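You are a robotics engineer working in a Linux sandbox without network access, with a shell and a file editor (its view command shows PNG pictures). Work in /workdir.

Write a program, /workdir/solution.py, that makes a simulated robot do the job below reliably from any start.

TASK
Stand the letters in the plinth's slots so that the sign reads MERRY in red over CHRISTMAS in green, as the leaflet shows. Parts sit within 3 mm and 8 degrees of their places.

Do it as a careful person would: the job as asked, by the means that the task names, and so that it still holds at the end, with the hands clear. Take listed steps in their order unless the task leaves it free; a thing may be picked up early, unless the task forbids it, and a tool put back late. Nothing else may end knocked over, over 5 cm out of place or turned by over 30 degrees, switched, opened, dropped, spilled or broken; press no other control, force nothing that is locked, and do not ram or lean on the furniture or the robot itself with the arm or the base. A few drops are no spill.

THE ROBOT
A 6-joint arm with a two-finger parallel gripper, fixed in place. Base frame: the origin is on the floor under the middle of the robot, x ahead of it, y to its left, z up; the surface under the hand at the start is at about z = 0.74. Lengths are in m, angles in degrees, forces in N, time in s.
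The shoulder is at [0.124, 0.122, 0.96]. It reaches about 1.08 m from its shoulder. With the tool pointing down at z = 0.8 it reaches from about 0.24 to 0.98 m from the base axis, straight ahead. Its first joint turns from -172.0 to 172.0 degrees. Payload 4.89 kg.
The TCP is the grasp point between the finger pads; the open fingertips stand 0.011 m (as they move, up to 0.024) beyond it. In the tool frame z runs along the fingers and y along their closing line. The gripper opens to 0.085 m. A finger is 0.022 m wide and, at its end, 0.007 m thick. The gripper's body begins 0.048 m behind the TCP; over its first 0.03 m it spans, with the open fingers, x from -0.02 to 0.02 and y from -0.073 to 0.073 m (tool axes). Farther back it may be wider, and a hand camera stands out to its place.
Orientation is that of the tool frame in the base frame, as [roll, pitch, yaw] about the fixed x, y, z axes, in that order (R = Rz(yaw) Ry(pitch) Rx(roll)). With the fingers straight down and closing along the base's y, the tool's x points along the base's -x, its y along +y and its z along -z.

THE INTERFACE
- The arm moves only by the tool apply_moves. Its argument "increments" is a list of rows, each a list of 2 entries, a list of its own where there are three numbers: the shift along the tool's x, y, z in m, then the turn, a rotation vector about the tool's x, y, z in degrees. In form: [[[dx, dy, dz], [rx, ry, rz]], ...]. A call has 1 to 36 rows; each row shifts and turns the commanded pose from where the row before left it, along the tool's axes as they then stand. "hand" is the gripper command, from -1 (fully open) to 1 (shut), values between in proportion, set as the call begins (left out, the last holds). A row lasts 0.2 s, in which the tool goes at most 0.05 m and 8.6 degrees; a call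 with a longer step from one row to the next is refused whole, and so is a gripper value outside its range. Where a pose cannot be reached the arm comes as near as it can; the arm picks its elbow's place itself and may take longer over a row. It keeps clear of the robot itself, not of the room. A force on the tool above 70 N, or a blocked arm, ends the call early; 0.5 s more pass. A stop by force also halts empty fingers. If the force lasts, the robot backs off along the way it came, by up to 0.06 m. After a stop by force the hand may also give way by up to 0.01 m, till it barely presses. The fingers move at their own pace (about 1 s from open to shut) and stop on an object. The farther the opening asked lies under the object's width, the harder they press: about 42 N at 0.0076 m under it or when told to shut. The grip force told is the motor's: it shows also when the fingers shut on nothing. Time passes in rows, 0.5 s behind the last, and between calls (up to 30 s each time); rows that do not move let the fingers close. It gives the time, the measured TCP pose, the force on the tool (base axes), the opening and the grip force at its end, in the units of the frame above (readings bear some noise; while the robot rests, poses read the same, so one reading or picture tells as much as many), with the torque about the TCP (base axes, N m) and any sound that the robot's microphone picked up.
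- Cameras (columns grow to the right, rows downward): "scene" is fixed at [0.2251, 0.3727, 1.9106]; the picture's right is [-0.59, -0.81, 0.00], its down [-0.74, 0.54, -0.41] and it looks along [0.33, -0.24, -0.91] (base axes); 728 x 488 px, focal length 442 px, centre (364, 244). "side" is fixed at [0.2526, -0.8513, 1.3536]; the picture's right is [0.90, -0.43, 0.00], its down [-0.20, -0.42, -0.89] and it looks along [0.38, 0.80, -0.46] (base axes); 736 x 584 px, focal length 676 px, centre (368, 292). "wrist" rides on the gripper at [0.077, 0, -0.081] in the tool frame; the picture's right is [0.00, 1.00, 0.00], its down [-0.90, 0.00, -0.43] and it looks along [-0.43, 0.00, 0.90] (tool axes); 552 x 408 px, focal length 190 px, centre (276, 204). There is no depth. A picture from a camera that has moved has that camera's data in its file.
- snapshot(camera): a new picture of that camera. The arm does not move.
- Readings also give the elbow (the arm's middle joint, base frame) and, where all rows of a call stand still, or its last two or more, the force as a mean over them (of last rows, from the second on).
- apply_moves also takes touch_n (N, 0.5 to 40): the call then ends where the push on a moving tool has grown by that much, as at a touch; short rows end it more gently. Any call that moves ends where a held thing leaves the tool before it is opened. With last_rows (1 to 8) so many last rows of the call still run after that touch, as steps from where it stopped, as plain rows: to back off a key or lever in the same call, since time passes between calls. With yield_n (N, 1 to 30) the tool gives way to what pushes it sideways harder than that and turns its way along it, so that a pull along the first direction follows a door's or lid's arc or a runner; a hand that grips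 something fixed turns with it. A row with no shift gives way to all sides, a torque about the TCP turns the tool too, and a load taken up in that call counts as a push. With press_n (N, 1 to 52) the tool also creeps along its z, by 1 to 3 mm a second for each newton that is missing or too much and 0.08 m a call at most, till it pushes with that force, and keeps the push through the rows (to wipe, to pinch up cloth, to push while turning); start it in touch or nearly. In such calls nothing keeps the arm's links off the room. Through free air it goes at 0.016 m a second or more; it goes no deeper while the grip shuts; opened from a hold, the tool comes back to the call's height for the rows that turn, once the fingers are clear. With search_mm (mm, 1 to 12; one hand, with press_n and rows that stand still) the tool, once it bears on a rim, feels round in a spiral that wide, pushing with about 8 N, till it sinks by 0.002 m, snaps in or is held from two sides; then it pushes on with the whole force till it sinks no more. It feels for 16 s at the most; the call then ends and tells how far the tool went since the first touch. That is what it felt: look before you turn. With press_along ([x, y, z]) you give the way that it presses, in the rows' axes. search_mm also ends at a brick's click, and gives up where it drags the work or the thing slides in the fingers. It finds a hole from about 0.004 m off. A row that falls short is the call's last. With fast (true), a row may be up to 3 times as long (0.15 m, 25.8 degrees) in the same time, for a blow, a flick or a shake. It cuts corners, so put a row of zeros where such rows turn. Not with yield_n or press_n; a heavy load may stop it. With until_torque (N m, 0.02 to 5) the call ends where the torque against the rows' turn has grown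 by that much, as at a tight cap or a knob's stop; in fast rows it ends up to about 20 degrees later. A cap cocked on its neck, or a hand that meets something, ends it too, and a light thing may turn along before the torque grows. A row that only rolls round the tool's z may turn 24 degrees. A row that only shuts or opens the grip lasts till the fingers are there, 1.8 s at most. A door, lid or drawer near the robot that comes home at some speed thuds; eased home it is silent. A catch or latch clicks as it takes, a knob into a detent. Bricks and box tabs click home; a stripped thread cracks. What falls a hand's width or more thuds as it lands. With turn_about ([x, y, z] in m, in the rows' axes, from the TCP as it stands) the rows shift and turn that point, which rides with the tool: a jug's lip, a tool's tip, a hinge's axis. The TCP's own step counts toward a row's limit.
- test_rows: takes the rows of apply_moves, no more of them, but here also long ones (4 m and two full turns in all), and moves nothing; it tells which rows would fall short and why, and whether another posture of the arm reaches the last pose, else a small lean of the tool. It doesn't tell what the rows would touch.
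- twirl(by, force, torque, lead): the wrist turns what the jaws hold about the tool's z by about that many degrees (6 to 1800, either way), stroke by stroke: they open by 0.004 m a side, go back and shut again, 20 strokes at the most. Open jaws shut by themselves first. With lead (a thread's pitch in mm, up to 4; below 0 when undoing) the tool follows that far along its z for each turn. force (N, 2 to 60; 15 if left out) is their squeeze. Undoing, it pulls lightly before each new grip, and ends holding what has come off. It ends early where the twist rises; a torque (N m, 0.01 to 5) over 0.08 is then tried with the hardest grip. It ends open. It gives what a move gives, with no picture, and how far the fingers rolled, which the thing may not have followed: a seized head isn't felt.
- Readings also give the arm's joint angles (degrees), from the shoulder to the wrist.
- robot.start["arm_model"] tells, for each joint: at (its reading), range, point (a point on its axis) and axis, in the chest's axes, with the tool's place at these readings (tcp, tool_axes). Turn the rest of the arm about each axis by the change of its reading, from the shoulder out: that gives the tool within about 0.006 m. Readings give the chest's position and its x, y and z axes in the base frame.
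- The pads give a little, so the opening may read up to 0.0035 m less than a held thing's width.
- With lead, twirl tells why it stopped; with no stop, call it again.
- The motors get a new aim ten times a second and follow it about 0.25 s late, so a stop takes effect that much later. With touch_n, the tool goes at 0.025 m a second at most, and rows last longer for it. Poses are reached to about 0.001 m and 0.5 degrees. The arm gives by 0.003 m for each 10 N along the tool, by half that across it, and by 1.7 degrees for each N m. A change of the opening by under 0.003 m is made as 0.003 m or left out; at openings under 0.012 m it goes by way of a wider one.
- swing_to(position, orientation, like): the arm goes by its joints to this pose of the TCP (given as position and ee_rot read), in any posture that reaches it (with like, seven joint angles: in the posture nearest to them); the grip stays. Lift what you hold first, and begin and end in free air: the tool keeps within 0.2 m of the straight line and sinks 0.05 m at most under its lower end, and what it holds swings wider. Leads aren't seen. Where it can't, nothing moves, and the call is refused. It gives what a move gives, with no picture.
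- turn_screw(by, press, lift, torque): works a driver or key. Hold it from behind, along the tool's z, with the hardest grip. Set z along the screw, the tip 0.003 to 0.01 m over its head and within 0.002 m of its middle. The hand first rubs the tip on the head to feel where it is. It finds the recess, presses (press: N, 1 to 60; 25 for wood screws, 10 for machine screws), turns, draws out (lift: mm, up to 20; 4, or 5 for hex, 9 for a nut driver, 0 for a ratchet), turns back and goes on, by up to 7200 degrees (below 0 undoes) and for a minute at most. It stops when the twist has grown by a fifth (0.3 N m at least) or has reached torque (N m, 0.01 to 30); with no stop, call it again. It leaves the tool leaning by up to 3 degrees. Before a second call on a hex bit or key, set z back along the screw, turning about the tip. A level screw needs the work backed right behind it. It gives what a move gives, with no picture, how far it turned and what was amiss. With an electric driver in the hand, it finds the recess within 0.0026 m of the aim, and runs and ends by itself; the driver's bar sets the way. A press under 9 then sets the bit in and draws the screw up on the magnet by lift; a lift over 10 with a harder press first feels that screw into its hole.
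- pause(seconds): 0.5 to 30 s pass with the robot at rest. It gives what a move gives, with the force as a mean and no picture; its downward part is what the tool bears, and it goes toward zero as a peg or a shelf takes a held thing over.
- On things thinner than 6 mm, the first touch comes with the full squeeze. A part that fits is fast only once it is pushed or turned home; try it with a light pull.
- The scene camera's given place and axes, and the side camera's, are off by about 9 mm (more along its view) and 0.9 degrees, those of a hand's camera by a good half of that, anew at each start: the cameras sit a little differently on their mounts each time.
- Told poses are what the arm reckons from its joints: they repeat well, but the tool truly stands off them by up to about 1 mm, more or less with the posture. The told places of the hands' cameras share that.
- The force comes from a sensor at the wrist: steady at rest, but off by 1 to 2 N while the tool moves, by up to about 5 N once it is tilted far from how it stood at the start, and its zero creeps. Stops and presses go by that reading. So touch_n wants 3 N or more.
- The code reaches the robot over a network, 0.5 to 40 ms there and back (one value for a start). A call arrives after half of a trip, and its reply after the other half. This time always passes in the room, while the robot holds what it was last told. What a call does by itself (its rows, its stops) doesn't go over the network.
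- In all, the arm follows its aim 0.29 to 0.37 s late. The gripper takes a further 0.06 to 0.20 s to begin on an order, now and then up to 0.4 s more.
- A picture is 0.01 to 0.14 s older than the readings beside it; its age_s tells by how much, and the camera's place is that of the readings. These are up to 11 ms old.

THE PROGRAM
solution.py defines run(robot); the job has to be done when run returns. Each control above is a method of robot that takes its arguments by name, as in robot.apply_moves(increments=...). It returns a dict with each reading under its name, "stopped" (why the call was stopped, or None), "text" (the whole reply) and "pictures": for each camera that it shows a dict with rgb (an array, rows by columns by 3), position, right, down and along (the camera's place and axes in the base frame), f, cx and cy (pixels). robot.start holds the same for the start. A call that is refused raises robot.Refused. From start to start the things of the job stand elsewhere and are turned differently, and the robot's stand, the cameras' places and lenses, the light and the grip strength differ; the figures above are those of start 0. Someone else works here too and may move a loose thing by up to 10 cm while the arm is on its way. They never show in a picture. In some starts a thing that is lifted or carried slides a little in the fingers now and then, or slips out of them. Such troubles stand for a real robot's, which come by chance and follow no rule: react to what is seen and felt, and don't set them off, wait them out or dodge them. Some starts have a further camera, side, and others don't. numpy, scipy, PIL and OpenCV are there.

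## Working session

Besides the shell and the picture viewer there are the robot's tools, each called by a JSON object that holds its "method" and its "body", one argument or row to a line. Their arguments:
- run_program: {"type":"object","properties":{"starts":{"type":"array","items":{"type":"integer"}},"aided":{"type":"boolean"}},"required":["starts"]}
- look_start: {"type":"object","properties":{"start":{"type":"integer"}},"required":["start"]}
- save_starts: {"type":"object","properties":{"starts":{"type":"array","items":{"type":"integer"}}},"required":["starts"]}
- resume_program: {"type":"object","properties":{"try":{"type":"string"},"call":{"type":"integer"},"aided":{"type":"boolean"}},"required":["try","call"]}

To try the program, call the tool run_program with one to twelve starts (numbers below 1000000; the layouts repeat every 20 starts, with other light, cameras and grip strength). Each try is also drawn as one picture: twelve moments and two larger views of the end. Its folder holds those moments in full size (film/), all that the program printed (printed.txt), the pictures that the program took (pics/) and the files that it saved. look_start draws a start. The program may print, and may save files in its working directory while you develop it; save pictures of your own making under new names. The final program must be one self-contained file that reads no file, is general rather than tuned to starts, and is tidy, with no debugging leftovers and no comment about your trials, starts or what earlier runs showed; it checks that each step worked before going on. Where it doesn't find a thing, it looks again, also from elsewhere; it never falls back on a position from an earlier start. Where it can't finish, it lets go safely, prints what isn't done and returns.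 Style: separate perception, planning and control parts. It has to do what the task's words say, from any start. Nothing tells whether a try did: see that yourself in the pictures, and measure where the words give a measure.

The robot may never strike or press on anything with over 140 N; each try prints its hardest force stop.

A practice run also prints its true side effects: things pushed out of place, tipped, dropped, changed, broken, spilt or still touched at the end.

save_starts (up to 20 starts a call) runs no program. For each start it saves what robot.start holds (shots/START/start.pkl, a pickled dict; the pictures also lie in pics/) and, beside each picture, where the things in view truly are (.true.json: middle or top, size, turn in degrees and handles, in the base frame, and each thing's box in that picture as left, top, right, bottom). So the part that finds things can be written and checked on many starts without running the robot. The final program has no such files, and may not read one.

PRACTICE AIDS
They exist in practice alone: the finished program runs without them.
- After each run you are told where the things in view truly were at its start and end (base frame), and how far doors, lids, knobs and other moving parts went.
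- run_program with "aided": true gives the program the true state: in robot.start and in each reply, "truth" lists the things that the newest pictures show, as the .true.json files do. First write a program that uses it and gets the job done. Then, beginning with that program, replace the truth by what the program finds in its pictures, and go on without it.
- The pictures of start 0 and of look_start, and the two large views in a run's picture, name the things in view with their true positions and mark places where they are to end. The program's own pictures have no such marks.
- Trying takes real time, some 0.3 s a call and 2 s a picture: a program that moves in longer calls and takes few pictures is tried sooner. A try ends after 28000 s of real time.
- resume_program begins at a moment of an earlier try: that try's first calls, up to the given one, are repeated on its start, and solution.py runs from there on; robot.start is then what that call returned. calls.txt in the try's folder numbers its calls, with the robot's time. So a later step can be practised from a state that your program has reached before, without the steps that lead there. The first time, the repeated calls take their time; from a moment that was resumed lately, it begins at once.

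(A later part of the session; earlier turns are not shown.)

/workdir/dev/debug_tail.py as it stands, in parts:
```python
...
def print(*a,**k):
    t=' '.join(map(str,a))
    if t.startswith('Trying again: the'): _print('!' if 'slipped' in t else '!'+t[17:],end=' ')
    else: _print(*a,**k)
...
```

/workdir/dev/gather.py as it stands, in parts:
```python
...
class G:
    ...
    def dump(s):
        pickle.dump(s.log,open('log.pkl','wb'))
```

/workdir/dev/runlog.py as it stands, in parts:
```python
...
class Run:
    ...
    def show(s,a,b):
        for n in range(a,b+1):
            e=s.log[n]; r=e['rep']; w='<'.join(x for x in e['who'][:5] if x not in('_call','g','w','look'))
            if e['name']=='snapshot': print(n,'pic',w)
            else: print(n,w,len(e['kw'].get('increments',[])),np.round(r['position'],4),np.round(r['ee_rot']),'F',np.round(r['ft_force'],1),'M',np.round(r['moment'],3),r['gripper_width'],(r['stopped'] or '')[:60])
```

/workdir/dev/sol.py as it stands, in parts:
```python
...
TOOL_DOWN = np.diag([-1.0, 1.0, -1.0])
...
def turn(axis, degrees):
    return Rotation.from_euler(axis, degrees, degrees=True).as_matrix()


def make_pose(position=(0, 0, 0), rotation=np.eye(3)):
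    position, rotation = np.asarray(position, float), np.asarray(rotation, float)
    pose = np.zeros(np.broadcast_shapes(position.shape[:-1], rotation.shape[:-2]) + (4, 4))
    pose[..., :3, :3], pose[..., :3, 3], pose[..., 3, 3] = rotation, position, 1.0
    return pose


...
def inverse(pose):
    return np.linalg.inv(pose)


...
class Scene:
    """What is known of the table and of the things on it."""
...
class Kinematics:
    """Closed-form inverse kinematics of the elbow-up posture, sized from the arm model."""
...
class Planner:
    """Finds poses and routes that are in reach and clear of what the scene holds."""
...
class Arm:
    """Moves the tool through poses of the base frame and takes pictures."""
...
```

```bash
cd /workdir && cat src/e_plan.py src/g_arm.py
```

```text
# ======================================================================================
# Planning: reach, clearance, routes and viewpoints
# ======================================================================================


class Kinematics:
    """Closed-form inverse kinematics of the elbow-up posture, sized from the arm model."""

    JOINTS = [0, 1, 3, 4, 5, 6]

    def __init__(self, start):
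        model = start["arm_model"]
        point = np.array(model["point"])[self.JOINTS] + start["chest position"]
        axis = np.array(model["axis"])[self.JOINTS]
        tcp = np.array(model["tcp"]) + start["chest position"]

        def apart(a, b, along):
            return np.linalg.norm(np.cross(a - b, along))

        self.base = np.array([point[0, 0], point[0, 1], point[1, 2]])
        self.upper = apart(point[2], point[1], axis[1])
        self.fore = apart(point[3], point[2], axis[1])
        self.hand = abs((tcp - point[4]) @ axis[5])
        centre = tcp - self.hand * axis[5]
        self.offset = (centre - self.base) @ axis[1]
        self.wrist = apart(centre, point[3], axis[1])
        self.limits = np.array(model["range"])[self.JOINTS]
        self.limits[2, 0] = 10.0
        self.limits[4] = [25.0, 155.0]

    def solve(self, poses):
        """Joint angles in degrees for poses of shape (..., 4, 4); NaN where out of reach."""
        x, z = poses[..., :3, 0], poses[..., :3, 2]
        centre = poses[..., :3, 3] - self.hand * z - self.base
        with np.errstate(invalid="ignore"):
            q1 = np.arctan2(centre[..., 1], centre[..., 0]) - np.arcsin(
                self.offset / np.hypot(centre[..., 0], centre[..., 1]))
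            out = np.stack([np.cos(q1), np.sin(q1), 0 * q1], -1)
            q5 = np.arccos(dot(z, np.cross(UP, out)))
            pitch = np.arctan2(-dot(z, out), -z[..., 2])
            link = np.cos(pitch)[..., None] * out - np.sin(pitch)[..., None] * UP
            q6 = np.arctan2(-dot(x, np.cross(z, link)), -dot(x, link))
            joint = centre - self.wrist * link
            r, h = dot(joint, out), joint[..., 2]
            q3 = np.arccos((r * r + h * h - self.upper ** 2 - self.fore ** 2) / (2 * self.upper * self.fore))
        q2 = np.arctan2(r, h) - np.arctan2(self.fore * np.sin(q3), self.upper + self.fore * np.cos(q3))
        return np.degrees(np.stack([q1, q2, q3, q2 + q3 - pitch, q5, q6], -1))

    def slack(self, poses):
        """The degrees of room to the nearest joint limit at each pose; below zero where out of reach."""
        q = self.solve(poses)
        return np.nan_to_num(np.minimum(q - self.limits[:, 0], self.limits[:, 1] - q).min(-1), nan=-90.0)

    def reaches(self, poses, slack=3.0):
        return self.slack(poses) > slack

    def wrist_balls(self, poses):
        """The middles of balls of radius WRIST_RADIUS that cover the wrist and the forearm's end."""
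        q = np.radians(np.nan_to_num(self.solve(poses)))[..., None, :]
        out = np.cos(q[..., 0]) * [1, 0, 0] + np.sin(q[..., 0]) * [0, 1, 0]
        side = np.cross(UP, out)
        bend, pitch = q[..., 1] + q[..., 2], q[..., 1] + q[..., 2] - q[..., 3]
        link = np.cos(pitch) * out - np.sin(pitch) * UP
        forearm = np.sin(bend) * out + np.cos(bend) * UP
        z = poses[..., :3, 2]
        centre = poses[..., :3, 3] - self.hand * z
        joint = centre - self.wrist * link
        end = joint - (self.offset - 0.007) * side
        return np.stack([centre, centre - 0.02 * z, (centre + joint) / 2, joint, joint - 0.02 * link,
                         (joint + end) / 2, end, end - 0.07 * forearm, end - 0.14 * forearm], -2)


WRIST_RADIUS = 0.052
ROUTE_HEIGHTS = np.array([0.13, 0.17, 0.21, 0.25])


class Planner:
    """Finds poses and routes that are in reach and clear of what the scene holds."""

    def __init__(self, kinematics, scene):
        self.kinematics, self.scene = kinematics, scene

    def clearance(self, poses, opening, held=None, things=None, limit=0.036):
        """How far the hand, and the points that it holds (tool frame), stay from the things, up to the limit.

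        The things are those of the scene and the table, unless others are given.
        """
        hand = hand_at(opening)
        centres, radii = hand.centres, hand.radii
        if held is not None:
            centres, radii = np.vstack([centres, held]), np.r_[radii, np.zeros(len(held))]
        wrist = self.kinematics.wrist_balls(poses)
        points = np.concatenate([to_world(poses, centres), wrist], -2)
        radii = np.r_[radii, np.full(wrist.shape[-2], WRIST_RADIUS)]
        gaps = gaps_to(self.scene.things if things is None else things, points, radii, limit)
        if things is None:
            gaps = np.minimum(gaps, points[..., 2] - radii - self.scene.table)
        return gaps.min(-1)

    def line(self, start, goal, step=0.012, step_angle=4.0):
        """Poses along a straight line, turning the way that the wrist allows; None if out of reach."""
        def split(pose):
            z = pose[:3, 2]
            lean = unit(np.cross(-UP, z)) * np.arccos(np.clip(-z[2], -1, 1))
            return lean, heading(Rotation.from_rotvec(-lean).as_matrix() @ pose[:3, :3] @ TOOL_DOWN)

        (lean0, yaw0), (lean1, yaw1) = split(start), split(goal)
        short = (yaw1 - yaw0 + 180) % 360 - 180
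        for yaw in (short, short - np.copysign(360, short)):
            turning = abs(yaw) + np.degrees(np.linalg.norm(lean1 - lean0))
            count = int(np.ceil(max(distance_between(start, goal) / step, turning / step_angle, 1)))
            t = np.linspace(0, 1, count + 1)[:, None]
            rotations = Rotation.from_rotvec(lean0 + t * (lean1 - lean0)).as_matrix() @ turn("z", yaw0 + t * yaw)
            poses = make_pose(start[:3, 3] + t * (goal[:3, 3] - start[:3, 3]), rotations @ TOOL_DOWN)
            slack = np.where(t[:, 0] < 0.5, 0.0, 1.5)
            if (self.kinematics.reaches(poses, slack).all()
                    and np.abs(np.diff(self.kinematics.solve(poses), axis=0)).max() < 40):
                return poses
        return None

    def _raised(self, pose, height, upright):
        """A pose above this one, drawn in toward the robot as far as reach demands."""
        rotation = turn("z", heading(pose[:3, :3] @ TOOL_DOWN)) @ TOOL_DOWN if upright else pose[:3, :3]
        inward = unit((self.kinematics.base - pose[:3, 3]) * [1, 1, 0])
        place = pose[:3, 3] + max(height - pose[2, 3], 0) * UP
        options = make_pose(place + steps(0, 0.3, 0.02)[:, None] * inward, rotation)
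        return options[self.kinematics.reaches(options, 6.0).argmax()]

    def _detours(self, start, goal):
        yield []
        heights = self.scene.table + ROUTE_HEIGHTS
        for upright, height in itertools.product((False, True), heights):
            up, over = self._raised(start, height, upright), self._raised(goal, height, upright)
            yield from ([up], [over], [up, over])
        front = self.scene.front_lane
        for upright, height in itertools.product((False, True), heights[1:]):
            up, over = self._raised(start, height, upright), self._raised(goal, height, upright)
            up_front, over_front = (shifted(p, (min(front - p[0, 3], 0), 0, 0)) for p in (up, over))
            yield from ([up, up_front, over_front, over], [up_front, over_front])

    def _roundabout_ways(self, start, goal):
        random = np.random.default_rng(0)
        for _ in range(150):
            ends = [self._raised(p, self.scene.table + random.choice(ROUTE_HEIGHTS), random.random() < 0.3) for p in (start, goal)]
            yield [shifted(p, random.normal(0, 0.05, 3) * [1, 1, 0.5]) @ make_pose(rotation=turn("z", random.normal(0, 40)))
                   for p in ends]

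    def route(self, start, goal, opening, held=None):
        """Waypoints from start to goal, or None. Only near its ends may a route pass closer than its margin."""
        ends = self.clearance(np.stack([start, goal]), opening, held)
        # The ways to try, each with its margin and with how fast the gap has to widen to that from the ends.
        # What is held gets more room if there is any, as it may slide down in the fingers.
        choices = (([[]] if distance_between(start, goal) < 0.07 else [], 0.012, 0.0),
                   ([] if held is None else self._detours(start, goal), 0.035, 0.25),
                   (self._detours(start, goal), 0.018, 0.15),
                   (itertools.chain(self._detours(start, goal), self._roundabout_ways(start, goal)), 0.012, 0.03))
        for ways, margin, widening in choices:
            for via in ways:
                stops = [start, *via, goal]
                legs = [self.line(a, b) for a, b in zip(stops, stops[1:])]
                if any(leg is None for leg in legs):
                    continue
                poses = np.concatenate(legs)
                needed = [gap - 2 * MM + widening * distance_between(poses, end) for gap, end in zip(ends, (start, goal))]
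                needed = np.minimum(np.minimum(*needed), margin)
                if all((self.clearance(poses[k::4], opening, held) >= needed[k::4]).all()
                       for k in range(min(4, len(poses)))):
                    return stops[1:]
        return None

    def usable(self, poses, opening, margin):
        """Those of the poses that are well in reach and clear of things."""
        poses = poses[self.kinematics.reaches(poses, 8.0)]
        free = [self.clearance(poses[i:i + 300], opening) >= margin for i in range(0, len(poses), 300)]
        return poses[np.concatenate(free)] if free else poses

    def sight(self, lens, poses, targets, opening, border, blocked=True):
        """For each tool pose and target: whether the camera shows it, and the vector from it to the camera."""
        cameras = poses @ lens.mount
        local = to_world(inverse(cameras), targets)
        room = cv2.distanceTransform(np.pad(lens.past_hand(opening), 1), cv2.DIST_L2, 3)[1:-1, 1:-1]
        seen = (local[..., 2] > 0.03) & (sample(room, lens.pixels(local)) * local[..., 2] / lens.f > border)
        for camera, row in zip(cameras, seen) if blocked else ():
            for box in self.scene.blockers:
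                row &= ~box.hides(camera[:3, 3], targets)
        return seen, cameras[:, None, :3, 3] - targets

    def survey(self, lens, targets, count, start, known=()):
        """Up to count tool poses that show the targets from above and from all sides, in a short tour."""
        low, high = targets.min(0) - 0.16, targets.max(0) + 0.16
        pitch = np.clip(np.sqrt(np.prod((high - low)[:2]) / 130), 0.04, 0.1)
        places = grid(steps(max(low[0], 0.36), high[0], pitch), steps(low[1], high[1], pitch), [self.scene.table + 0.21])
        rotations = np.array([turn("z", yaw) @ TOOL_DOWN @ turn("y", tilt)
                              for yaw in range(-135, 181, 45) for tilt in (-25, 0, 20)])
        poses = self.usable(make_pose(places[:, None], rotations).reshape(-1, 4, 4), 0.0, 0.025)
        poses = np.concatenate([np.reshape(known, (-1, 4, 4)), poses])
        seen, rays = self.sight(lens, poses, targets, 0.0, 0.02)
        distance = np.linalg.norm(rays, axis=-1)
        steep = rays[..., 2] / distance
        sector = np.where(steep > 0.93, 6, (np.arctan2(rays[..., 1], rays[..., 0]) / np.pi * 3 % 6).astype(int) % 6)
        worth = seen * (steep > 0.45) * np.minimum(1, 0.27 / distance) ** 2
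        covered, index, chosen = np.zeros((len(targets), 7)), np.arange(len(targets)), []
        for k in range(min(len(known) + count, len(poses))):
            need = 1 / (0.5 + covered.sum(1))
            best = k if k < len(known) else (np.maximum(worth - covered[index, sector], 0) @ need).argmax()
            covered[index, sector[best]] = np.maximum(covered[index, sector[best]], worth[best])
            if best >= len(known) and best not in chosen:
                chosen.append(best)
        return self.tour(poses[chosen], start)

    def close_views(self, lens, letter, count, start):
        """Up to count tool poses that show the letter's faces from near by and from different sides."""
        places = letter.middle * [1, 1, 0] + grid(*[np.arange(-0.2, 0.21, 0.04)] * 2,
                                                  self.scene.table + np.array([0.125, 0.16, 0.2]))
        rotations = np.array([turn("z", yaw) @ TOOL_DOWN @ turn("y", tilt)
                              for yaw in range(-150, 181, 30) for tilt in (-45, -25, 0, 25)])
        poses = make_pose(places[:, None], rotations).reshape(-1, 4, 4)
        poses = poses[self.kinematics.reaches(poses, 8.0)]
        seen, rays = self.sight(lens, poses, letter.corners, 0.0, 0.012, blocked=False)
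        poses, rays = poses[seen.all(1)], rays[seen.all(1)].mean(1)
        distance, rays = np.linalg.norm(rays, axis=1), unit(rays)
        worth = (0.25 + np.abs(rays @ letter.pose[:3, 1]) ** 2) * np.minimum(0.17 / distance, 1) ** 1.5 * (rays[:, 2] > 0.4)
        things = [thing for thing in self.scene.things if thing is not letter]
        chosen = [start]
        for _ in range(count):
            order = np.argsort(-worth / (1 + self.effort(chosen[-1], poses) / 60))
            for part in np.array_split(order, len(order) // 60 + 1):
                lines = letter.middle + rays[part, None] * steps(0.025, 0.15, 0.01)[:, None]
                good = (self.clearance(poses[part], 0.0) > 0.02) & (gaps_to(things, lines, 0.0, 0.02).min(1) > 0.012)
                if good.any():
                    best = part[good.argmax()]
                    chosen.append(poses[best])
                    worth *= 1 - 0.9 * ramp(rays @ rays[best], 0.5, 0.95)
                    break
        return chosen[1:]

    def effort(self, start, poses):
        """Roughly the rows that it takes to get to each pose."""
        roll = np.abs(self.kinematics.solve(poses)[..., 5] - self.kinematics.solve(start)[..., 5])
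        return np.maximum(distance_between(poses, start) / 0.045, np.nan_to_num(roll, nan=180.0) / 8)

    def tour(self, poses, start):
        left, order = list(poses), [start]
        while left:
            order.append(left.pop(self.effort(order[-1], np.array(left)).argmin()))
        return order[1:]


# ======================================================================================
# Control
# ======================================================================================


class Mishap(Exception):
    """A step has failed. Things may have moved around the given place."""

    def __init__(self, what, place=None):
        super().__init__(what)
        self.place = place


class Arm:
    """Moves the tool through poses of the base frame and takes pictures."""

    STILL = [[0.0, 0.0, 0.0], [0.0, 0.0, 0.0]]
    MAX_ROWS = 36

    def __init__(self, robot, planner):
        self.robot, self.planner = robot, planner
        self.reply = robot.start
        self.aim = self.pose
        self.command = None
        self.lens = Lens(robot.start["pictures"]["wrist"], self.pose)

    @property
    def pose(self):
        return make_pose(self.reply["position"], turn("xyz", self.reply["ee_rot"]))

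    @property
    def opening(self):
        return self.reply["gripper_width"]

    @property
    def upward_force(self):
        return self.reply.get("mean force", self.reply["ft_force"])[2]

    def _call(self, rows, **options):
        """Runs the rows; False if they were stopped. The aim is then drawn toward the measured pose."""
        self.reply = self.robot.apply_moves(increments=rows, **options)
        off = inverse(self.aim) @ self.pose
        astray = distance_between(self.aim, self.pose) > 2.5 * MM or angle_between(self.aim, self.pose) > 1.5
        share = 1.0 if astray or self.reply["stopped"] else 0.25
        self.aim = self.aim @ twist_pose(share * np.r_[off[:3, 3], Rotation.from_matrix(off[:3, :3]).as_rotvec()])
        return not self.reply["stopped"]

    def follow(self, stops, step=0.04, **options):
        """Goes along straight lines through the stops; False if it was stopped or a line is out of reach."""
        poses = [self.aim]
        for stop in stops:
            leg = self.planner.line(poses[-1], stop, step, 8.0)
            if leg is None:
                return False
            poses += [*leg[1:], stop]
        for first in range(1, len(poses), self.MAX_ROWS):
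            part = poses[first - 1:first + self.MAX_ROWS]
            changes = [inverse(a) @ b for a, b in zip(part, part[1:])]
            self.aim = part[-1]
            if not self._call([[c[:3, 3].tolist(), Rotation.from_matrix(c[:3, :3]).as_rotvec(degrees=True).tolist()]
                               for c in changes], **options):
                return False
        return True

    def go(self, goal, held=None, **options):
        """Takes a clear route to the goal, with the points (tool frame) of what the hand holds."""
        route = self.planner.route(self.aim, goal, self.opening, held)
        if route is None:
            raise Mishap("no clear way was found")
        if not self.follow(route, **options) or distance_between(self.pose, goal) > 6 * MM:
            raise Mishap("the arm was stopped on its way", self.pose[:3, 3])

    def rise(self, height):
        """Goes straight up, as far as that is in reach and leads no nearer to anything."""
        way = shifted(self.aim, steps(0, height, 0.01)[:, None] * UP)
        gaps = self.planner.clearance(way, self.opening)
        free = self.planner.kinematics.reaches(way) & (gaps > min(gaps[0] - MM, 5 * MM))
        self.follow([way[max(np.append(free, False).argmin() - 1, 0)]], step=0.015)

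    def press_down(self, force, **options):
        self._call([self.STILL] * 5, press_n=force, press_along=(-self.aim[2, :3]).tolist(), **options)

    def relax(self):
        """Gives way to the forces and torques on the tool."""
        self._call([self.STILL] * 4, yield_n=1)
        self.aim = self.pose

    def set_opening(self, opening):
        """Drives the fingers to the opening and waits for them."""
        command = float(np.clip(1 - 2 * opening / Hand.MAX_OPENING, -1, 1))
        if command == self.command:
            return
        self.command = command
        self._call([self.STILL] * 2, hand=command)
        for _ in range(3):
            before = self.opening
            if abs(before - opening) < 1.5 * MM:
                break
            self._call([self.STILL])
            if abs(self.opening - before) < 0.3 * MM:
                break

    def prepare(self, opening):
        """Sets the opening of the empty hand, after rising from anything that the fingers would brush."""
        for _ in range(3):
            if min(self.planner.clearance(self.aim, width) for width in np.linspace(self.opening, opening, 4)) < 4 * MM:
                self.rise(0.02)
        self.set_opening(opening)

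    def look(self):
        return View(self.lens, self.robot.snapshot(camera="wrist")["pictures"]["wrist"], self.opening)
```

```bash
cd /workdir && cat src/d2_scene.py src/h1_lookout.py
```

```text
def track_plinth(views, plinth, letters, reaches=(3.0, 2.0)):
    """Draws the plinth's pose onto its edges and the letters in it; None if the pictures don't show it near there."""
    seated = [letter for letter in letters if letter.slot]
    points, inward = plinth_edges([slot for slot in SLOTS if slot not in [letter.slot for letter in seated]], True)
    patches = [(letter, patch) for letter in seated for patch in patches_of(
        views, letter.middle, letter.colour, 2, plinth_boxes(plinth), [other for other in letters if other is not letter])]
    for reach in reaches:
        world, way = to_world(plinth, points), inward @ plinth[:3, :3].T
        parts, expected = [], 0
        for view in views:
            found, at, normal = measure_edges(view, world, way, reach, plinth_boxes(plinth))
            gain = dot(view.project(world + way * MM) - view.project(world), normal)
            shift = dot(at - view.project(world), normal) / np.maximum(gain, 0.01) * MM
            parts.append([part[found & (gain > 0.4)] for part in (world, way, shift, np.minimum(gain, 1.5) ** 2)])
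            expected += (view.shows(world + 2 * MM * UP, plinth_boxes(plinth)) & (gain > 0.4)).sum()
        found = sum(len(part[0]) for part in parts)
        for letter, patch in patches:
            at, normal, shift, labels = patch.contour_misfit(letter.shape, letter.slot.seat(plinth), reach * MM)
            parts.append([part[labels == PAINT] for part in (at, normal, shift, np.full(len(at), 0.1 * patch.weight))])
        at, normal, shift, weights = (np.concatenate(part) for part in zip(*parts))
        arm, normal = to_local(plinth, at), normal @ plinth[:3, :3]
        rows = np.column_stack([normal[:, :2], np.cross(arm, normal)[:, 2] / 0.1])
        change = robust_solve(rows, shift, weights, 0.3 * reach * MM)
        plinth = moved_on_table(plinth, change * [1, 1, 1 / 0.1])
    fitting = np.abs(shift - rows @ change)[:found] < 1.2 * MM
    return plinth if fitting.sum() > max(8, 0.3 * expected) else None


# ======================================================================================
# Perception: the scene as a whole
# ======================================================================================


class Clutter:
    """The height of the other things on the table, and where the table is bare."""

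    CELL = 2.5 * MM
    LEVELS = np.array([22, 45, 70, 95, 120, 150]) * MM

    def __init__(self, low, high, table):
        self.table = table
        self.volume = Volume(low, high, [table + HOLDER_HEIGHT - MM], self.CELL)
        self.corners = np.array([[*low[:2], table], [*high[:2], table + self.LEVELS[-1]]])
        self.places = self.volume.points(grid([0], *map(range, self.volume.size)).astype(int))
        self.height = np.zeros(self.volume.size, np.float32)
        self.bare = np.zeros(self.volume.size, bool)
        self._fields = []

    def _pixels(self, points):
        return (points[..., :2] - self.volume.low)[..., ::-1] / self.CELL

    def _spread(self, mask):
        """The distance of each cell from the mask."""
        return np.minimum(cv2.distanceTransform((~mask).view(np.uint8), cv2.DIST_L2, 5), 400) * np.float32(self.CELL)

    def _thick(self, mask, radius):
        """The parts of the mask that a disc of that radius fits into."""
        return mask & (self._spread(self._spread(~mask) > radius) < 1.5 * radius)

    def _straight(self, mask, length):
        """The parts of the mask that lie on straight lines of that length."""
        half, wide = int(length / self.CELL / 2), cv2.dilate(mask.view(np.uint8), np.ones((2, 2), np.uint8))
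        lines = np.zeros_like(wide)
        for angle in np.radians(np.arange(0, 180, 5)):
            end = np.round(half * np.array([np.cos(angle), np.sin(angle)])).astype(int)
            kernel = cv2.line(np.zeros((2 * half + 1,) * 2, np.uint8), tuple(half - end), tuple(half + end), 1)
            lines |= cv2.morphologyEx(wide, cv2.MORPH_OPEN, kernel)
        return mask & (self._spread(lines > 0) < 0.015)

    def update(self, views, low, high, blockers, letters, heaps):
        """Maps the holders, the tray's rim and the heaps (a cloud of points) between low and high anew."""
        def images_of(view):
            vote = 1 - np.maximum(*view.paint.values()) / np.float32(255)
            light = view.brightness
            ridge = ramp(light / (cv2.morphologyEx(light, cv2.MORPH_OPEN, np.ones((9, 9))) + 0.01), 1.05, 1.18)
            return [view.greyness * ramp(light, 0.2, 0.3) * vote, ridge * vote, vote]

        grey, ridge, votes = np.moveaxis(self.volume.gather(views, images_of, blockers)[0], -1, 0)
        seen = votes > 0.6
        low_things = self._thick(seen & (grey < 0.12 * votes), 0.02)
        low_things |= self._straight(seen & (ridge > 0.4 * votes) & (grey > 0.5 * votes), 0.09)
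        for letter in letters:
            if letter.corners[:, 2].min() < self.table + 4 * MM:
                low_things &= letter.distance(self.places).reshape(seen.shape) > 2.5 * MM
        height = low_things * self.LEVELS[0]
        cells = np.clip(np.round(self._pixels(heaps)).astype(int), 0, np.array(height.shape[::-1]) - 1)
        np.maximum.at(height, (cells[:, 1], cells[:, 0]), heaps[:, 2] - self.table)
        inside = ((self.places[:, :2] > low[:2]) & (self.places[:, :2] < high[:2])).all(1).reshape(seen.shape)
        self.height[inside] = height[inside]
        self.bare[inside] = ~self._thick(~seen | (grey < 0.8 * votes), 0.014)[inside]
        self._fields = [self._spread(self.height > below + 1e-4) for below in np.r_[0, self.LEVELS[:-1]]]

    def distance(self, points):
        pixels, height = self._pixels(points), points[..., 2] - self.table
        return np.min([np.hypot(np.maximum(sample(field, pixels, 1.0) - self.CELL / 2, 0), np.maximum(height - level, 0))
                       for field, level in zip(self._fields, self.LEVELS)], axis=0)

    def room(self, points):
        """How far the table is bare around each point."""
        return sample(self._spread(~self.bare | (self.height > 0)), self._pixels(points))


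class Scene:
    """What is known of the table and of the things on it."""

    def __init__(self):
        self.table = TABLE_GUESS
        self.plinth = None
        self.leaflet = None
        self.wall = None
        self.letters = []
        self.clutter = None
        self.heaps = np.zeros((0, 3))  # points of large things that are as red as the letters
        self.failed_grasps = []  # poses of the tool

    def place_plinth(self, pose):
        self.plinth, self.table = pose, pose[2, 3]
        for letter in self.letters:
            if letter.slot:
                letter.pose = letter.slot.seat(pose)

    def place_leaflet(self, pose):
        """Notes the leaflet's pose. The wall begins right behind the place where its foot is first seen."""
        self.leaflet = pose
        self.wall = self.wall or leaflet_boxes(pose)[1].corners[:, 0].max() + 0.01

    def others(self, letter):
        return [other for other in self.letters if other is not letter]

    @property
    def empty_slots(self):
        return [slot for slot in SLOTS if all(letter.slot != slot for letter in self.letters)]

    @property
    def missing(self):
        """The letters (colour, char) whose place isn't known."""
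        return list((Counter(INVENTORY) - Counter((letter.colour, letter.char) for letter in self.letters)).elements())

    @property
    def front_lane(self):
        """An x at which the hand can cross the table well in front of the leaflet."""
        return 0.55 if self.plinth is None else self.plinth[0, 3] - 0.1

    @property
    def blockers(self):
        """The boxes of the plinth and the leaflet."""
        boxes = [] if self.plinth is None else plinth_boxes(self.plinth)
        return boxes + ([] if self.leaflet is None else leaflet_boxes(self.leaflet))

    @property
    def fixtures(self):
        """The wall, the mantel shelf on it and the leaflet's stand; until they are seen, all that is behind the plinth."""
        if self.leaflet is None:
            return [Box.between(np.eye(4), (self.front_lane + 0.2, -2, 0), (3, 2, 3))]
        return [Box.between(np.eye(4), (self.wall, -2, 0), (3, 2, 3)),
                Box.between(np.eye(4), (self.wall - 0.32, -2, self.table + 0.6), (3, 2, 3)),
                Box.between(self.leaflet, (0.09, -LEAFLET_HALF, 0), (LEAFLET_DEPTH, LEAFLET_HALF, 0.15))]

    @property
    def things(self):
        return self.blockers + self.fixtures + self.letters + ([] if self.clutter is None else [self.clutter])


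class Observer:
    """Brings the scene up to date with what pictures show."""

    def __init__(self, scene):
        self.scene = scene

    def _patches(self, letter, views, least_share=0.35):
        scene = self.scene
        patches = patches_of(views, letter.middle, letter.colour, 6, scene.blockers, scene.others(letter),
                             scene.heaps if letter.colour == "red" else None)
        return [patch for patch in patches if patch.shown_share(letter.shape, letter.pose) > least_share]

    def _rename(self, letter, char):
        """Gives the letter another name, and its old name to a loose letter that had the new one."""
        namesakes = [other for other in self.scene.letters
                     if (other.colour, other.char) == (letter.colour, char) and other.slot is None]
        if (letter.colour, char) in self.scene.missing:
            letter.char = char
        elif namesakes:
            other = min(namesakes, key=lambda item: len(item.views))
            other.char, other.views, letter.char = letter.char, (), char
        return letter.char == char

    def confirm(self, letter, views):
        """Fits the letter anew, checking its name and its facing. False if it is gone, None if the views can't tell."""
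        patches = self._patches(letter, views)
        if len(patches) < 2:
            return None
        score, pose = settle_pose(patches, letter.shape, letter.pose)
        rivals = [(agreement(patches, shape_of(char), pose @ facing), char, pose @ facing)
                  for char in ALPHABETS[letter.colour] for facing in (np.eye(4), ABOUT_FACE)]
        best, char, turned = max(rivals, key=score_of)
        if best > max(score + 0.02, 0.75) and (char == letter.char or self._rename(letter, char)):
            score, pose = settle_pose(patches, letter.shape, turned)
        if score < LEAST_AGREEMENT:
            return False
        letter.pose = pose
        self._note_seat(letter)
        return True

    def recheck(self, letter, view):
        """Whether one more view shows the letter where it was; if so, its pose is refined."""
        patches = self._patches(letter, [view], 0.25)
        if not patches:
            return True
        pose = fit_pose(patches, letter.shape, letter.pose, np.eye(6)[[0, 1, 5]], (4, 3, 2))
        if agreement(patches, letter.shape, pose) < 0.5 or not letter.is_near(pose, 3 * MM, 8):
            return False
        if letter.views:
            patches += self._patches(letter, letter.views)
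            letter.pose = fit_pose(patches, letter.shape, *at_rest(letter.pose), (1.5, 1.5))
        return True

    def follow_plinth(self, views):
        """Whether the views show the plinth near its known place; if so, its pose is refined."""
        pose = track_plinth(views, self.scene.plinth, self.scene.letters, (6.0, 3.0, 2.0))
        if pose is not None:
            self.scene.place_plinth(pose)
        return pose is not None

    def refind_plinth(self, views):
        """Whether the views show the plinth, wherever it has been moved to; if so, its pose is noted."""
        scene = self.scene
        rough = find_plinth(views, scene.empty_slots, scene.table, scene.plinth[:2, 3] - 0.16, scene.plinth[:2, 3] + 0.16)
        if rough is None:
            return False
        if distance_between(rough, scene.plinth) > 7 * MM or angle_between(rough, scene.plinth) > 2:
            scene.place_plinth(rough)
        return self.follow_plinth(views)

    def _note_seat(self, letter):
        letter.slot = None
        for slot in self.scene.empty_slots:
            if str(slot) == str(letter) and any(letter.is_near(seat, 3.5 * MM, 10) for seat in slot.seats(self.scene.plinth)):
                letter.slot, letter.pose = slot, slot.seat(self.scene.plinth)

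    def review(self, views, low, high):
        """Checks the known letters between low and high, finds missing ones there, and maps the other things."""
        scene = self.scene
        for letter in list(scene.letters):
            if (letter.middle[:2] > low).all() and (letter.middle[:2] < high).all():
                letter.views = ()
                if self.confirm(letter, views) is False:
                    scene.letters.remove(letter)
        clouds = paint_clouds(views, low - 0.04, high + 0.04, scene.table, scene.blockers)
        elsewhere = ((scene.heaps[:, :2] < low - 0.04) | (scene.heaps[:, :2] > high + 0.04)).any(1)
        heaps = [lump[::3] for lump in lumps(clouds["red"]) if len(lump) >= HEAP_SIZE]
        scene.heaps = np.vstack([scene.heaps[elsewhere], *heaps])
        for leaning in (False, True):
            for letter in find_letters(views, clouds, scene.missing, scene.letters, scene.table, scene.blockers, leaning):
                self._note_seat(letter)
                scene.letters.append(letter)
        scene.clutter = scene.clutter or Clutter(low, high, scene.table)
        scene.clutter.update(views, low, high, scene.blockers, scene.letters, scene.heaps)


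def gaps_to(things, points, radii, limit):
    """The gap between each ball and the nearest of the things, up to the limit."""
    shape, radii = points.shape[:-1], np.broadcast_to(radii, points.shape[:-1]).reshape(-1)
    points = points.reshape(-1, 3)
    gaps = np.full(len(points), limit)
    if not len(points):
        return gaps.reshape(shape)
    low, high = points.T - (radii + limit), points.T + (radii + limit)
    lowest, highest = low.min(1), high.max(1)
    for thing in things:
        corners = thing.corners
        a, b = corners.min(0), corners.max(0)
        if (lowest < b).all() and (highest > a).all():
            near = np.flatnonzero((low[2] < b[2]) & (high[0] > a[0]) & (low[0] < b[0])
                                  & (high[1] > a[1]) & (low[1] < b[1]) & (high[2] > a[2]))
            if len(near):
                gaps[near] = np.minimum(gaps[near], thing.distance(points[near]) - radii[near])
    return gaps.reshape(shape)


class Lookout:
    """Moves the camera to where it shows what has to be known."""

    POSTS = ((0.6, 0.1), (0.55, 0.3), (0.55, -0.1), (0.48, 0.1))

    def __init__(self, arm, observer):
        self.arm, self.observer = arm, observer
        self.planner, self.scene = arm.planner, observer.scene

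    def post(self, x, y):
        """A high pose from which the camera overlooks the table."""
        return make_pose((x, y, self.scene.table + 0.3), TOOL_DOWN @ turn("y", -12))

    def _visit(self, poses):
        self.arm.prepare(0.0)
        views = []
        for pose in poses:
            with suppress(Mishap):
                self.arm.go(pose)
                views.append(self.arm.look())
        return views

    def _views_of(self, targets, count, known=()):
        return self._visit(self.planner.survey(self.arm.lens, targets, count, self.arm.pose, [view.tool for view in known]))

    def _sign_targets(self):
        return to_world(self.scene.plinth, np.array([slot.middle for slot in SLOTS]))

    def get_bearings(self):
        """Finds the plinth and the leaflet and calibrates the camera; gives the views that it took."""
        scene = self.scene
        for post in self.POSTS:
            views = self._visit([self.post(*post)])
            scene.plinth = find_plinth(views, SLOTS, scene.table) if views else None
            if scene.plinth is not None:
                behind = to_world(scene.plinth, grid([0.12, 0.18], [-0.24, -0.2, 0.2, 0.24], [0.03]))
                views += self._views_of(np.vstack([self._sign_targets(), behind]), 10, views)
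                plinth = calibrate(self.arm.lens, views, scene.plinth)
                leaflet = None if plinth is None else find_leaflet(views, plinth)
                if leaflet is not None:
                    scene.place_plinth(plinth)
                    scene.place_leaflet(leaflet)
                    return views
        raise Mishap("the plinth and its leaflet were not found")

    def _area(self, low, high):
        return grid(steps(low[0], high[0], 0.05), steps(low[1], high[1], 0.05), [self.scene.table + 0.035])

    def survey(self, known=()):
        """Looks over the whole table. Known views, of an empty plinth, go into a finer calibration."""
        scene = self.scene
        x, y = scene.plinth[:2, 3]
        low, high = np.array([x - 0.42, y - 0.65]), np.array([scene.wall, y + 0.72])
        views = [*known, *self._views_of(self._area(low + [0.05, 0.13], high - [0.04, 0.12]), 32 - len(known) * 2 // 3, known)]
        plinth = calibrate(self.arm.lens, views, scene.plinth) if known else None
        if plinth is not None:
            scene.place_plinth(plinth)
        elif not self.observer.refind_plinth(views):
            self.locate_plinth()
        leaflet = find_leaflet(views, scene.plinth)
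        if leaflet is not None:
            scene.place_leaflet(leaflet)
        self.observer.review(views, low, high)

    def search(self, place, radius=0.16):
        """Looks anew at all that is around a place."""
        low, high = place[:2] - radius, place[:2] + radius
        views = self._views_of(self._area(low, high), 10)
        if gaps_to(plinth_boxes(self.scene.plinth), place, 0.0, 1.0) < radius and not self.observer.refind_plinth(views):
            self.locate_plinth()
        self.observer.review(views, low, high)

    def locate_plinth(self):
        """Looks for the plinth from above, from one post after another."""
        views = []
        for post in self.POSTS:
            views += self._visit([self.post(*post)])
            if self.observer.refind_plinth(views):
                return
        raise Mishap("the plinth was not found again")

    def inspect(self, letter):
        """Checks a letter's name and pose from near by."""
        views = self._visit(self.planner.close_views(self.arm.lens, letter, 2, self.arm.pose))
        shown = self.observer.confirm(letter, views)
        if shown is None:
            views += self._views_of(letter.middle[None], 3, views)
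            shown = self.observer.confirm(letter, views)
        if shown is False:
            self.scene.letters.remove(letter)
            raise Mishap(f"the {letter} is not where it was", letter.middle)
        letter.views = tuple(views)

    def check_sign(self):
        """Checks that each letter is home in its slot; one that isn't counts as loose again."""
        self.locate_plinth()
        views = self._views_of(self._sign_targets() + 0.03 * UP, 10)
        self.observer.follow_plinth(views)
        for letter in [letter for letter in self.scene.letters if letter.slot]:
            if not self.observer.confirm(letter, views):
                with suppress(Mishap):
                    self.inspect(letter)
```

```bash
cd /workdir && cat dev/t21.py dev/runlog.py dbg.sh; ls dev runs | head -150 | tr '\n' ' '
```

```text
# plan for a stuck state of a run: t21.py RUN PIC_CALL letter
from runlog import *
def rebuild(R,n):
    sc=R.scene(n); cl=[e['clutter'] for m,e in R.log.items() if m<=n and 'clutter' in e][-1]
    c=Clutter(cl[0][0],cl[0][1],sc.table); c.height,c.bare=cl[1],cl[2]; c._fields=[c._spread(c.height>b+1e-4) for b in np.r_[0,c.LEVELS[:-1]]]; sc.clutter=c; sc.heaps=cl[3]
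    return sc
def descr(t):
    if t is None: return None
    return f"{t.letter}>{'slot' if t.slot else 'table'} {'F' if t.grasp.by_faces else 'E'}{t.grasp.width/MM:.0f} lean {np.degrees(np.arccos(-t.take.tool[2,2])):.0f} pull {(t.pull/MM).round()} cost {t.take.cost:.1f} tilt {np.degrees(np.arccos(min(t.goal[2,2],1))):.0f}"
if __name__=='__main__':
    R=Run(sys.argv[1]); n=[m for m in R.shots() if m>=int(sys.argv[2])][0]; sc=rebuild(R,n); St=Strategy(Planner(Kinematics(R.start),sc))
    slot=[s for s in sc.empty_slots if s.colour[0]+s.char==sys.argv[3]][0]; L=St.choose(slot); print(L.middle,L.tilt); t=time.time()
    for o in St._options(L,slot,()): print(descr(o),round(time.time()-t))
from common import *
import sys,time,os
import sol as S
from sol import *
class Run:
    def __init__(s,name):
        s.dir=sorted(glob.glob(f'/workdir/runs/{name}*'))[-1] if not os.path.isdir(f'/workdir/runs/{name}') else f'/workdir/runs/{name}'
        d=pickle.load(open(s.dir+'/log.pkl','rb')); s.log={e['n']:e for e in d['log']}; s.start=d['start']
        files=sorted(int(os.path.basename(f).split('_')[0]) for f in glob.glob(s.dir+'/pics/*_wrist.json')); shots=[n for n,e in s.log.items() if e['name']=='snapshot']
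        s.file=dict(zip([0]+shots,files)); assert len(files)==len(shots)+1,(len(files),len(shots))
        s.lens=Lens(s.pic(0),make_pose(s.start['position'],turn('xyz',s.start['ee_rot'])))
        last=[e for e in d['log'] if e['state']][-1]['state']; s.lens.error=last['error']; s.lens.table_tint=last['tint']; s.lens.calibrated=True
    def pic(s,n):
        n=s.file[n]
        p=json.load(open(f'{s.dir}/pics/{n:03d}_wrist.json')); p['rgb']=np.ascontiguousarray(cv2.imread(f'{s.dir}/pics/{n:03d}_wrist.png')[...,::-1]); return p
    def view(s,n): return View(s.lens,s.pic(n),s.log[n]['state']['opening'])
    def shots(s,who=None,a=0,b=10**6): return [n for n,e in s.log.items() if e['state'] and a<=n<=b and (who is None or who in e['who'])]
    def scene(s,n):
        st=s.log[n]['state']; sc=Scene(); sc.letters=[Letter(c,ch,p,None if k is None else SLOTS[k]) for c,ch,p,k in st['letters']]
        if st['plinth'] is not None: sc.plinth=st['plinth']; sc.table=sc.plinth[2,3]
        if st['leaflet'] is not None: sc.place_leaflet(st['leaflet'])
        return sc
    def truth(s,n,name=None):
        t=s.log[n]['rep'].get('truth') or []
        t=t['things'] if isinstance(t,dict) else t
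        return [x for x in t if name is None or name in x['name']]
    def tool(s,n):
        while 'position' not in s.log[n]['rep']: n-=1
        r=s.log[n]['rep']; return make_pose(r['position'],turn('xyz',r['ee_rot']))
    def show(s,a,b):
        for n in range(a,b+1):
            e=s.log[n]; r=e['rep']; w='<'.join(x for x in e['who'][:5] if x not in('_call','g','w','look'))
            if e['name']=='snapshot': print(n,'pic',w)
            else: print(n,w,len(e['kw'].get('increments',[])),np.round(r['position'],4),np.round(r['ee_rot']),'F',np.round(r['ft_force'],1),'M',np.round(r['moment'],3),r['gripper_width'],(r['stopped'] or '')[:60])
#!/bin/bash
# dbg.sh [drop probability] [most drops]
cd /workdir; ./build.sh src/z_main.py dev/sol.py; (cat dev/sol.py; echo "STRESS=${1:-0}; MAXDROPS=${2:-8}"; cat dev/debug_tail.py) > solution.py; python3 -c "import ast;ast.parse(open('/workdir/solution.py').read())"; python3 -m pyflakes dev/sol.py 2>/dev/null
dev: bias.py cache cal0.npy cal0.py cal14.npy cal14.py clut.py col0.py colstat.py colstat2.py common.py debug_tail.py e1.py e2.py e3.py e4.py e5.py ed.py gather.py gather_main.py glyph.py glyph2.py grip0.py mkresume.py o1.txt o2.txt patchview.py rect.py rect0.py runlog.py sol.py survey.py t1.py t10.py t11.py t12.py t13.py t14.py t15.py t16.py t17.py t18.py t19.py t2.py t20.py t21.py t22.py t3.py t4.py t5.py t6.py t7.py t8.py t9.py t_kin.py x1.py  runs: 002_start0 003_start0 004_start14 005_start2 006_start0 006_start1 006_start11 006_start12 006_start13 006_start16 006_start18 006_start19 006_start3 006_start4 006_start5 006_start6 007_start10 007_start14 007_start15 007_start17 007_start2 007_start7 007_start8 007_start9 008_start0 008_start14 009_start0 010_start1 010_start2 010_start3 010_start4 010_start5 010_start6 011_start10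 011_start11 011_start12 011_start13 011_start7 011_start8 011_start9 012_start10 012_start15 012_start16 012_start17 012_start18 012_start19 012_start20 012_start34 013_start21 013_start22 013_start23 013_start25 013_start27 013_start28 
```

```bash
cd /workdir/dev && export OMP_NUM_THREADS=1 OPENBLAS_NUM_THREADS=1 && cat debug_tail.py mkresume.py && python3 -c "
from runlog import *
R=Run('013_start25'); R.show(612,620); print(R.log[617]['rep'].get('text','')[:900]); print(R.log[617]['rep'].keys())
"
```

```text
import pickle, sys, time, traceback, copy
LOG=[]; _run=run; _Job=Job; STATE={}
def _who(n=2):
    f=sys._getframe(n); out=[]
    while f and len(out)<7:
        out.append(f.f_code.co_name); f=f.f_back
    return out
_print=print
def print(*a,**k):
    t=' '.join(map(str,a))
    if t.startswith('Trying again: the'): _print('!' if 'slipped' in t else '!'+t[17:],end=' ')
    else: _print(*a,**k)
def _snap():
    j=STATE.get('job')
    if not j: return {}
    sc,h=j.scene,j.handler
    return dict(plinth=sc.plinth,leaflet=sc.leaflet,error=j.arm.lens.error,tint=j.arm.lens.table_tint,opening=j.arm.opening,letters=[(l.colour,l.char,l.pose,SLOTS.index(l.slot) if l.slot else None) for l in sc.letters],
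        held=h.letter and (h.letter.colour,h.letter.char,h.grasp.pose,h.grasp.width,None))
class Proxy:
    def __init__(s,r): s.r=r; s.start=r.start; s.Refused=r.Refused; s.n=0
    def __getattr__(s,name):
        def call(**kw):
            s.n+=1; who=_who(); rep=getattr(s.r,name)(**kw)
            LOG.append(dict(n=s.n,name=name,who=who,kw=kw,rep={k:v for k,v in rep.items() if k!='pictures'},state=_snap() if name=='snapshot' else None,cpu=time.process_time()))
            if rep.get('stopped') and not any(x in who for x in('_put_down',)) and '_push_home' not in who and 'left the tool' not in rep['stopped']: print(f'\n  [{s.n}] STOP',who[2],str(rep['stopped'])[8:70])
            return rep
        return call
class Job(_Job):
    def __init__(s,r):
        super().__init__(r); STATE['job']=s; STATE['r']=r
def _wrap(cls,name,after):
    f=getattr(cls,name)
    def g(self,*a,**k):
        r=f(self,*a,**k); after(self,r,*a); return r
    g.__name__='w'; setattr(cls,name,g)
NOTE=[]
def _pre(cls,name,before):
    f=getattr(cls,name)
    def g(self,*a,**k):
        before(self,*a)
        try: return f(self,*a,**k)
        finally:
            print(' '.join(NOTE),end='; '); NOTE.clear()
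    setattr(cls,name,g)
def _lean(t): return np.degrees(np.arccos(np.clip(-t[2,2],-1,1)))
_pre(Handler,'carry_out',lambda s,t:NOTE.append(f"{STATE['r'].n} {t.letter.colour[0]}{t.letter.char}{'' if t.slot else '>t'} {'F' if t.grasp.by_faces else 'E%d/'%(t.grasp.width/MM)}{_lean(t.take.tool):.0f}{' pull' if t.pull.any() else ''}"))
def _rel(s,leave):
    d=(s.arm.pose[:3,3]-leave.tool[:3,3])/MM; np.abs(d).max()>1.9 and NOTE.append(f'd{d[0]:.1f},{d[1]:.1f},{d[2]:.1f}')
_f=Handler._release
def _r2(s,leave): _rel(s,leave); return _f(s,leave)
Handler._release=_r2
def _rv(s,r,*a):
    c=s.scene.clutter; LOG[-1]['clutter']=(c.corners,c.height.copy(),c.bare.copy(),s.scene.heaps.astype(np.float32)[::4])
    if s.scene.missing: print(f"  [{STATE['r'].n}] review: missing",[c[0]+ch for c,ch in s.scene.missing])
_wrap(Observer,'review',_rv)
def _cs(s,r):
    if s.scene.empty_slots: print('  check: empty',[str(x) for x in s.scene.empty_slots])
_wrap(Lookout,'check_sign',_cs)
RNG=np.random.default_rng(1)
_hv=Handler._insert
def _hv2(s,slot,leave):
    global DROPS
    if RNG.random()<STRESS and DROPS<MAXDROPS:
        DROPS+=1; arm=s.arm; goal=shifted(leave.tool,0.075*UP); held=to_world(inverse(s.grasp.pose),s.letter.shape.skin)
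        route=arm.planner.route(arm.aim,goal,arm.opening,held) or []; stops=[arm.aim,*route]
        way=np.concatenate([arm.planner.line(a,b) for a,b in zip(stops,stops[1:])]+[shifted(goal,-steps(0,0.075-LIFT,0.012)[:,None]*UP)])
        k=int((len(way)-1)*(1-RNG.random()**1.6)); k0=max(k-3,0); arm.go(way[k0],held)
        nxt=way[min(k+4,len(way)-1)]; arm.command=None
        arm.follow([nxt],step=0.045,hand=float(1-2*(s.grasp.width+0.008)/0.085)); arm.rise(0.05); arm.set_opening(0.0); NOTE.append(f'DROP{k}/{len(way)}'); s._check_hold()
    return _hv(s,slot,leave)
Handler._insert=_hv2; DROPS=0
def run(robot):
    global RNG; RNG=np.random.default_rng(int(robot.start['pictures']['wrist']['rgb'].sum()))
    p=Proxy(robot)
    try: _run(p)
    except Exception: traceback.print_exc(file=sys.stdout)
    finally:
        j=STATE['job']
        pickle.dump(dict(log=LOG,start={k:v for k,v in robot.start.items() if k!='pictures'}),open('log.pkl','wb'))
        print('calls',p.n,'cpu',round(time.process_time()),'t',j.arm.reply.get('time_s'))
"""mkresume.py RUN PIC_CALL body.py -> solution.py; body defines experiment(robot, job)"""
from runlog import *
import base64,zlib
name,n,body=sys.argv[1],int(sys.argv[2]),sys.argv[3]
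R=Run(name); st=R.log[n]['state']; p=R.pic(0); p['rgb']=p['rgb'][::1,::1]*0+100
start={k:v for k,v in R.start.items() if k!='truth'}; start['pictures']={'wrist':p}
extra=[e.get('clutter') for m,e in R.log.items() if m<=n and e.get('clutter')]
blob=base64.b64encode(zlib.compress(pickle.dumps((start,st,extra[-1] if extra else None)))).decode()
open('/workdir/solution.py','w').write(open('/workdir/dev/sol.py').read()+open('/workdir/dev/debug_tail.py').read()+f'''
import base64,zlib
np.set_printoptions(precision=2,suppress=True,linewidth=200)
def _run(p):
    start,st,extra=pickle.loads(zlib.decompress(base64.b64decode("{blob}")))
    now=p.start; p.start=start; job=Job(p); arm,sc=job.arm,job.scene
    arm.reply=now; arm.aim=arm.pose; arm.lens.error=st['error']; arm.lens.table_tint=st['tint']; arm.lens.calibrated=True
    sc.letters=[Letter(c,ch,q,None if k is None else SLOTS[k]) for c,ch,q,k in st['letters']]; sc.place_plinth(st['plinth']); sc.place_leaflet(st['leaflet'])
    if extra:
        corners,height,bare,sc.heaps=extra; c=sc.clutter=Clutter(corners[0],corners[1],sc.table); c.height,c.bare=height,bare
        c._fields=[c._spread(c.height>below+1e-4) for below in np.r_[0,c.LEVELS[:-1]]]
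    experiment(p,job,st)
'''+open(body).read())
612 follow<go<_visit<inspect 9 [0.3868 0.3166 0.8663] [180.  45. 120.] F [-1.6  4.5  2.6] M [-0.24 -0.03 -0.1 ] 0.0 
613 pic _visit<inspect<_advance<_fill
614 follow<go<_visit<inspect 35 [0.2268 0.237  0.8655] [180.  45. -60.] F [ 2.2 -0.5 -3.4] M [0.37 0.35 0.17] 0.0 
615 pic _visit<inspect<_advance<_fill
616 set_opening<prepare<_take<carry_out 2 [0.2268 0.237  0.8655] [180.  45. -60.] F [ 2.1 -0.4 -3.5] M [0.37 0.35 0.16] 0.03 
617 follow<go<_take<carry_out 18 [0.2354 0.2551 0.8612] [-163.   15.  -42.] F [ 0.8  0.2 -2.5] M [0.14 0.09 0.05] 0.03 
618 set_opening<prepare<_visit<_views_of 2 [0.2354 0.2551 0.8612] [-163.   15.  -42.] F [ 0.9  0.2 -2.4] M [0.12 0.09 0.05] 0.0 
619 follow<go<_visit<_views_of 8 [0.36   0.1488 0.9513] [180.  25. -90.] F [ 0.9  0.1 -2.8] M [0.14 0.12 0.05] 0.0 
620 pic _visit<_views_of<search<_advance
time_s: 1226.2
position: [0.2354, 0.2551, 0.8612]
ee_rot: [-163.3, 15.2, -42.3]
ft_force: [0.8, 0.2, -2.5]
moment: [0.14, 0.09, 0.05]
gripper_width: 0.03
gripper_force: 0.1
joint angles: [8.9, -27.8, 0.0, 159.0, 135.3, 68.0, -125.7]
elbow: [-0.137, -0.0239, 1.336]
out of reach, approached as far as the arm can: row 7 (row 7: the arm would meet the robot's body; short by 0.004 m and 6.0 degrees)
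joints allow a turn about the tool's z of: [300.0, -50.0]
chest position: [-0.0001, -0.0001, 0.9599]
chest axes: [[1.0, 0.0, 0.0], [0.0, 1.0, 0.0], [0.0, 0.0, 1.0]]
dict_keys(['stopped', 'text', 'time_s', 'position', 'ee_rot', 'ft_force', 'moment', 'gripper_width', 'gripper_force', 'joint angles', 'elbow', 'out of reach, approached as far as the arm can', "joints allow a turn about the tool's z of", 'chest position', 'chest axes', 'truth'])
```

```bash
cd /workdir && export OMP_NUM_THREADS=1 OPENBLAS_NUM_THREADS=1 && grep -h -o "row [0-9]*: [a-z' ]*" runs/01[0-3]*/log.pkl -a | sed 's/row [0-9]*: //' | sort | uniq -c; (cat dev/sol.py; cat <<'EOF'

import pickle
def run(robot):
    K=Kinematics(robot.start); P=Planner(K,Scene()); arm=Arm(robot,P); rng=np.random.default_rng(0); out=[]
    while len(out)<400:
        pos=np.array([rng.uniform(0.17,0.42),rng.uniform(-0.3,0.55),rng.uniform(0.76,0.98)])
        lean=np.radians(rng.uniform(0,70)); a=rng.uniform(0,2*np.pi)
        Rm=Rotation.from_rotvec([lean*np.cos(a),lean*np.sin(a),0]).as_matrix()@turn('z',rng.uniform(-180,180))@TOOL_DOWN
        goal=make_pose(pos,Rm)
        line=P.line(arm.pose,goal,0.02,7.0)
        if line is None or len(line)>36: continue
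        ch=[inverse(a)@b for a,b in zip(line,line[1:])]
        r=robot.test_rows(increments=[[c[:3,3].tolist(),Rotation.from_matrix(c[:3,:3]).as_rotvec(degrees=True).tolist()] for c in ch])
        out.append((line,r['text']))
    pickle.dump((out,{k:v for k,v in robot.start.items() if k!='pictures'}),open('body.pkl','wb'))
    print(out[0][1][:300]); print(sum('body' in t for _,t in out))
EOF
) > solution.py
```

```text
    178 it sank and bears again
     26 the arm would meet the robot's body
    822 the force on the tool changed by as much as was asked
      2 the force on the tool passed its limit at 
     20 the held thing left the tool
```

{"method": "run_program", "body": {
  "starts": [0]
}}

```text
start 0: the program ran to its end; ended at 3 s after 400 calls; force stops 0; side effects: none; picture: runs/014_start0/film.png
truly, at the start (base frame, m): red letter m middle [0.812, 0.368, 0.776], turned 91.0 degrees; red letter e middle [0.584, -0.234, 0.782], turned -90.0 degrees; red letter r middle [0.457, -0.261, 0.776], turned 95.0 degrees; red letter r middle [0.838, -0.375, 0.776], turned -144.0 degrees; red letter y middle [0.644, -0.306, 0.782], turned -90.0 degrees; green letter c middle [0.495, 0.193, 0.776], turned -157.0 degrees; green letter h middle [0.36, 0.218, 0.776], turned -91.0 degrees; green letter r middle [0.845, -0.214, 0.776], turned 132.0 degrees; green letter i middle [0.527, -0.136, 0.746], turned 53.0 degrees; green letter s middle [0.506, 0.097, 0.776], turned -20.0 degrees; green letter t middle [0.402, 0.377, 0.776], turned 62.0 degrees; green letter m middle [0.676, 0.524, 0.75], turned 176.0 degrees; green letter a middle [0.79, -0.251, 0.776], turned -31.0 degrees; green letter s middle [0.809, 0.44, 0.776],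 turned -18.0 degrees; stepped sign plinth middle [0.634, 0.06, 0.781], turned -90.0 degrees; red letter o middle [0.704, -0.234, 0.782], turned -90.0 degrees
truly, at the end (base frame, m): red letter m middle [0.812, 0.368, 0.776], turned 91.0 degrees; red letter e middle [0.584, -0.234, 0.782], turned -90.0 degrees; red letter r middle [0.457, -0.261, 0.776], turned 95.0 degrees; red letter r middle [0.838, -0.375, 0.776], turned -144.0 degrees; red letter y middle [0.644, -0.306, 0.782], turned -90.0 degrees; green letter c middle [0.495, 0.193, 0.776], turned -157.0 degrees; green letter h middle [0.36, 0.218, 0.776], turned -91.0 degrees; green letter r middle [0.845, -0.214, 0.776], turned 132.0 degrees; green letter i middle [0.527, -0.136, 0.746], turned 53.0 degrees; green letter s middle [0.506, 0.097, 0.776], turned -20.0 degrees; green letter t middle [0.402, 0.377, 0.776], turned 62.0 degrees; green letter m middle [0.676, 0.524, 0.75], turned 176.0 degrees; green letter a middle [0.79, -0.251, 0.776], turned -31.0 degrees; green letter s middle [0.809, 0.44, 0.776], turned -18.0 degrees; stepped sign plinth middle [0.634, 0.06, 0.781], turned -90.0 degrees; red letter o middle [0.704, -0.234, 0.782], turned -90.0 degrees
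every row is in reach
40
```

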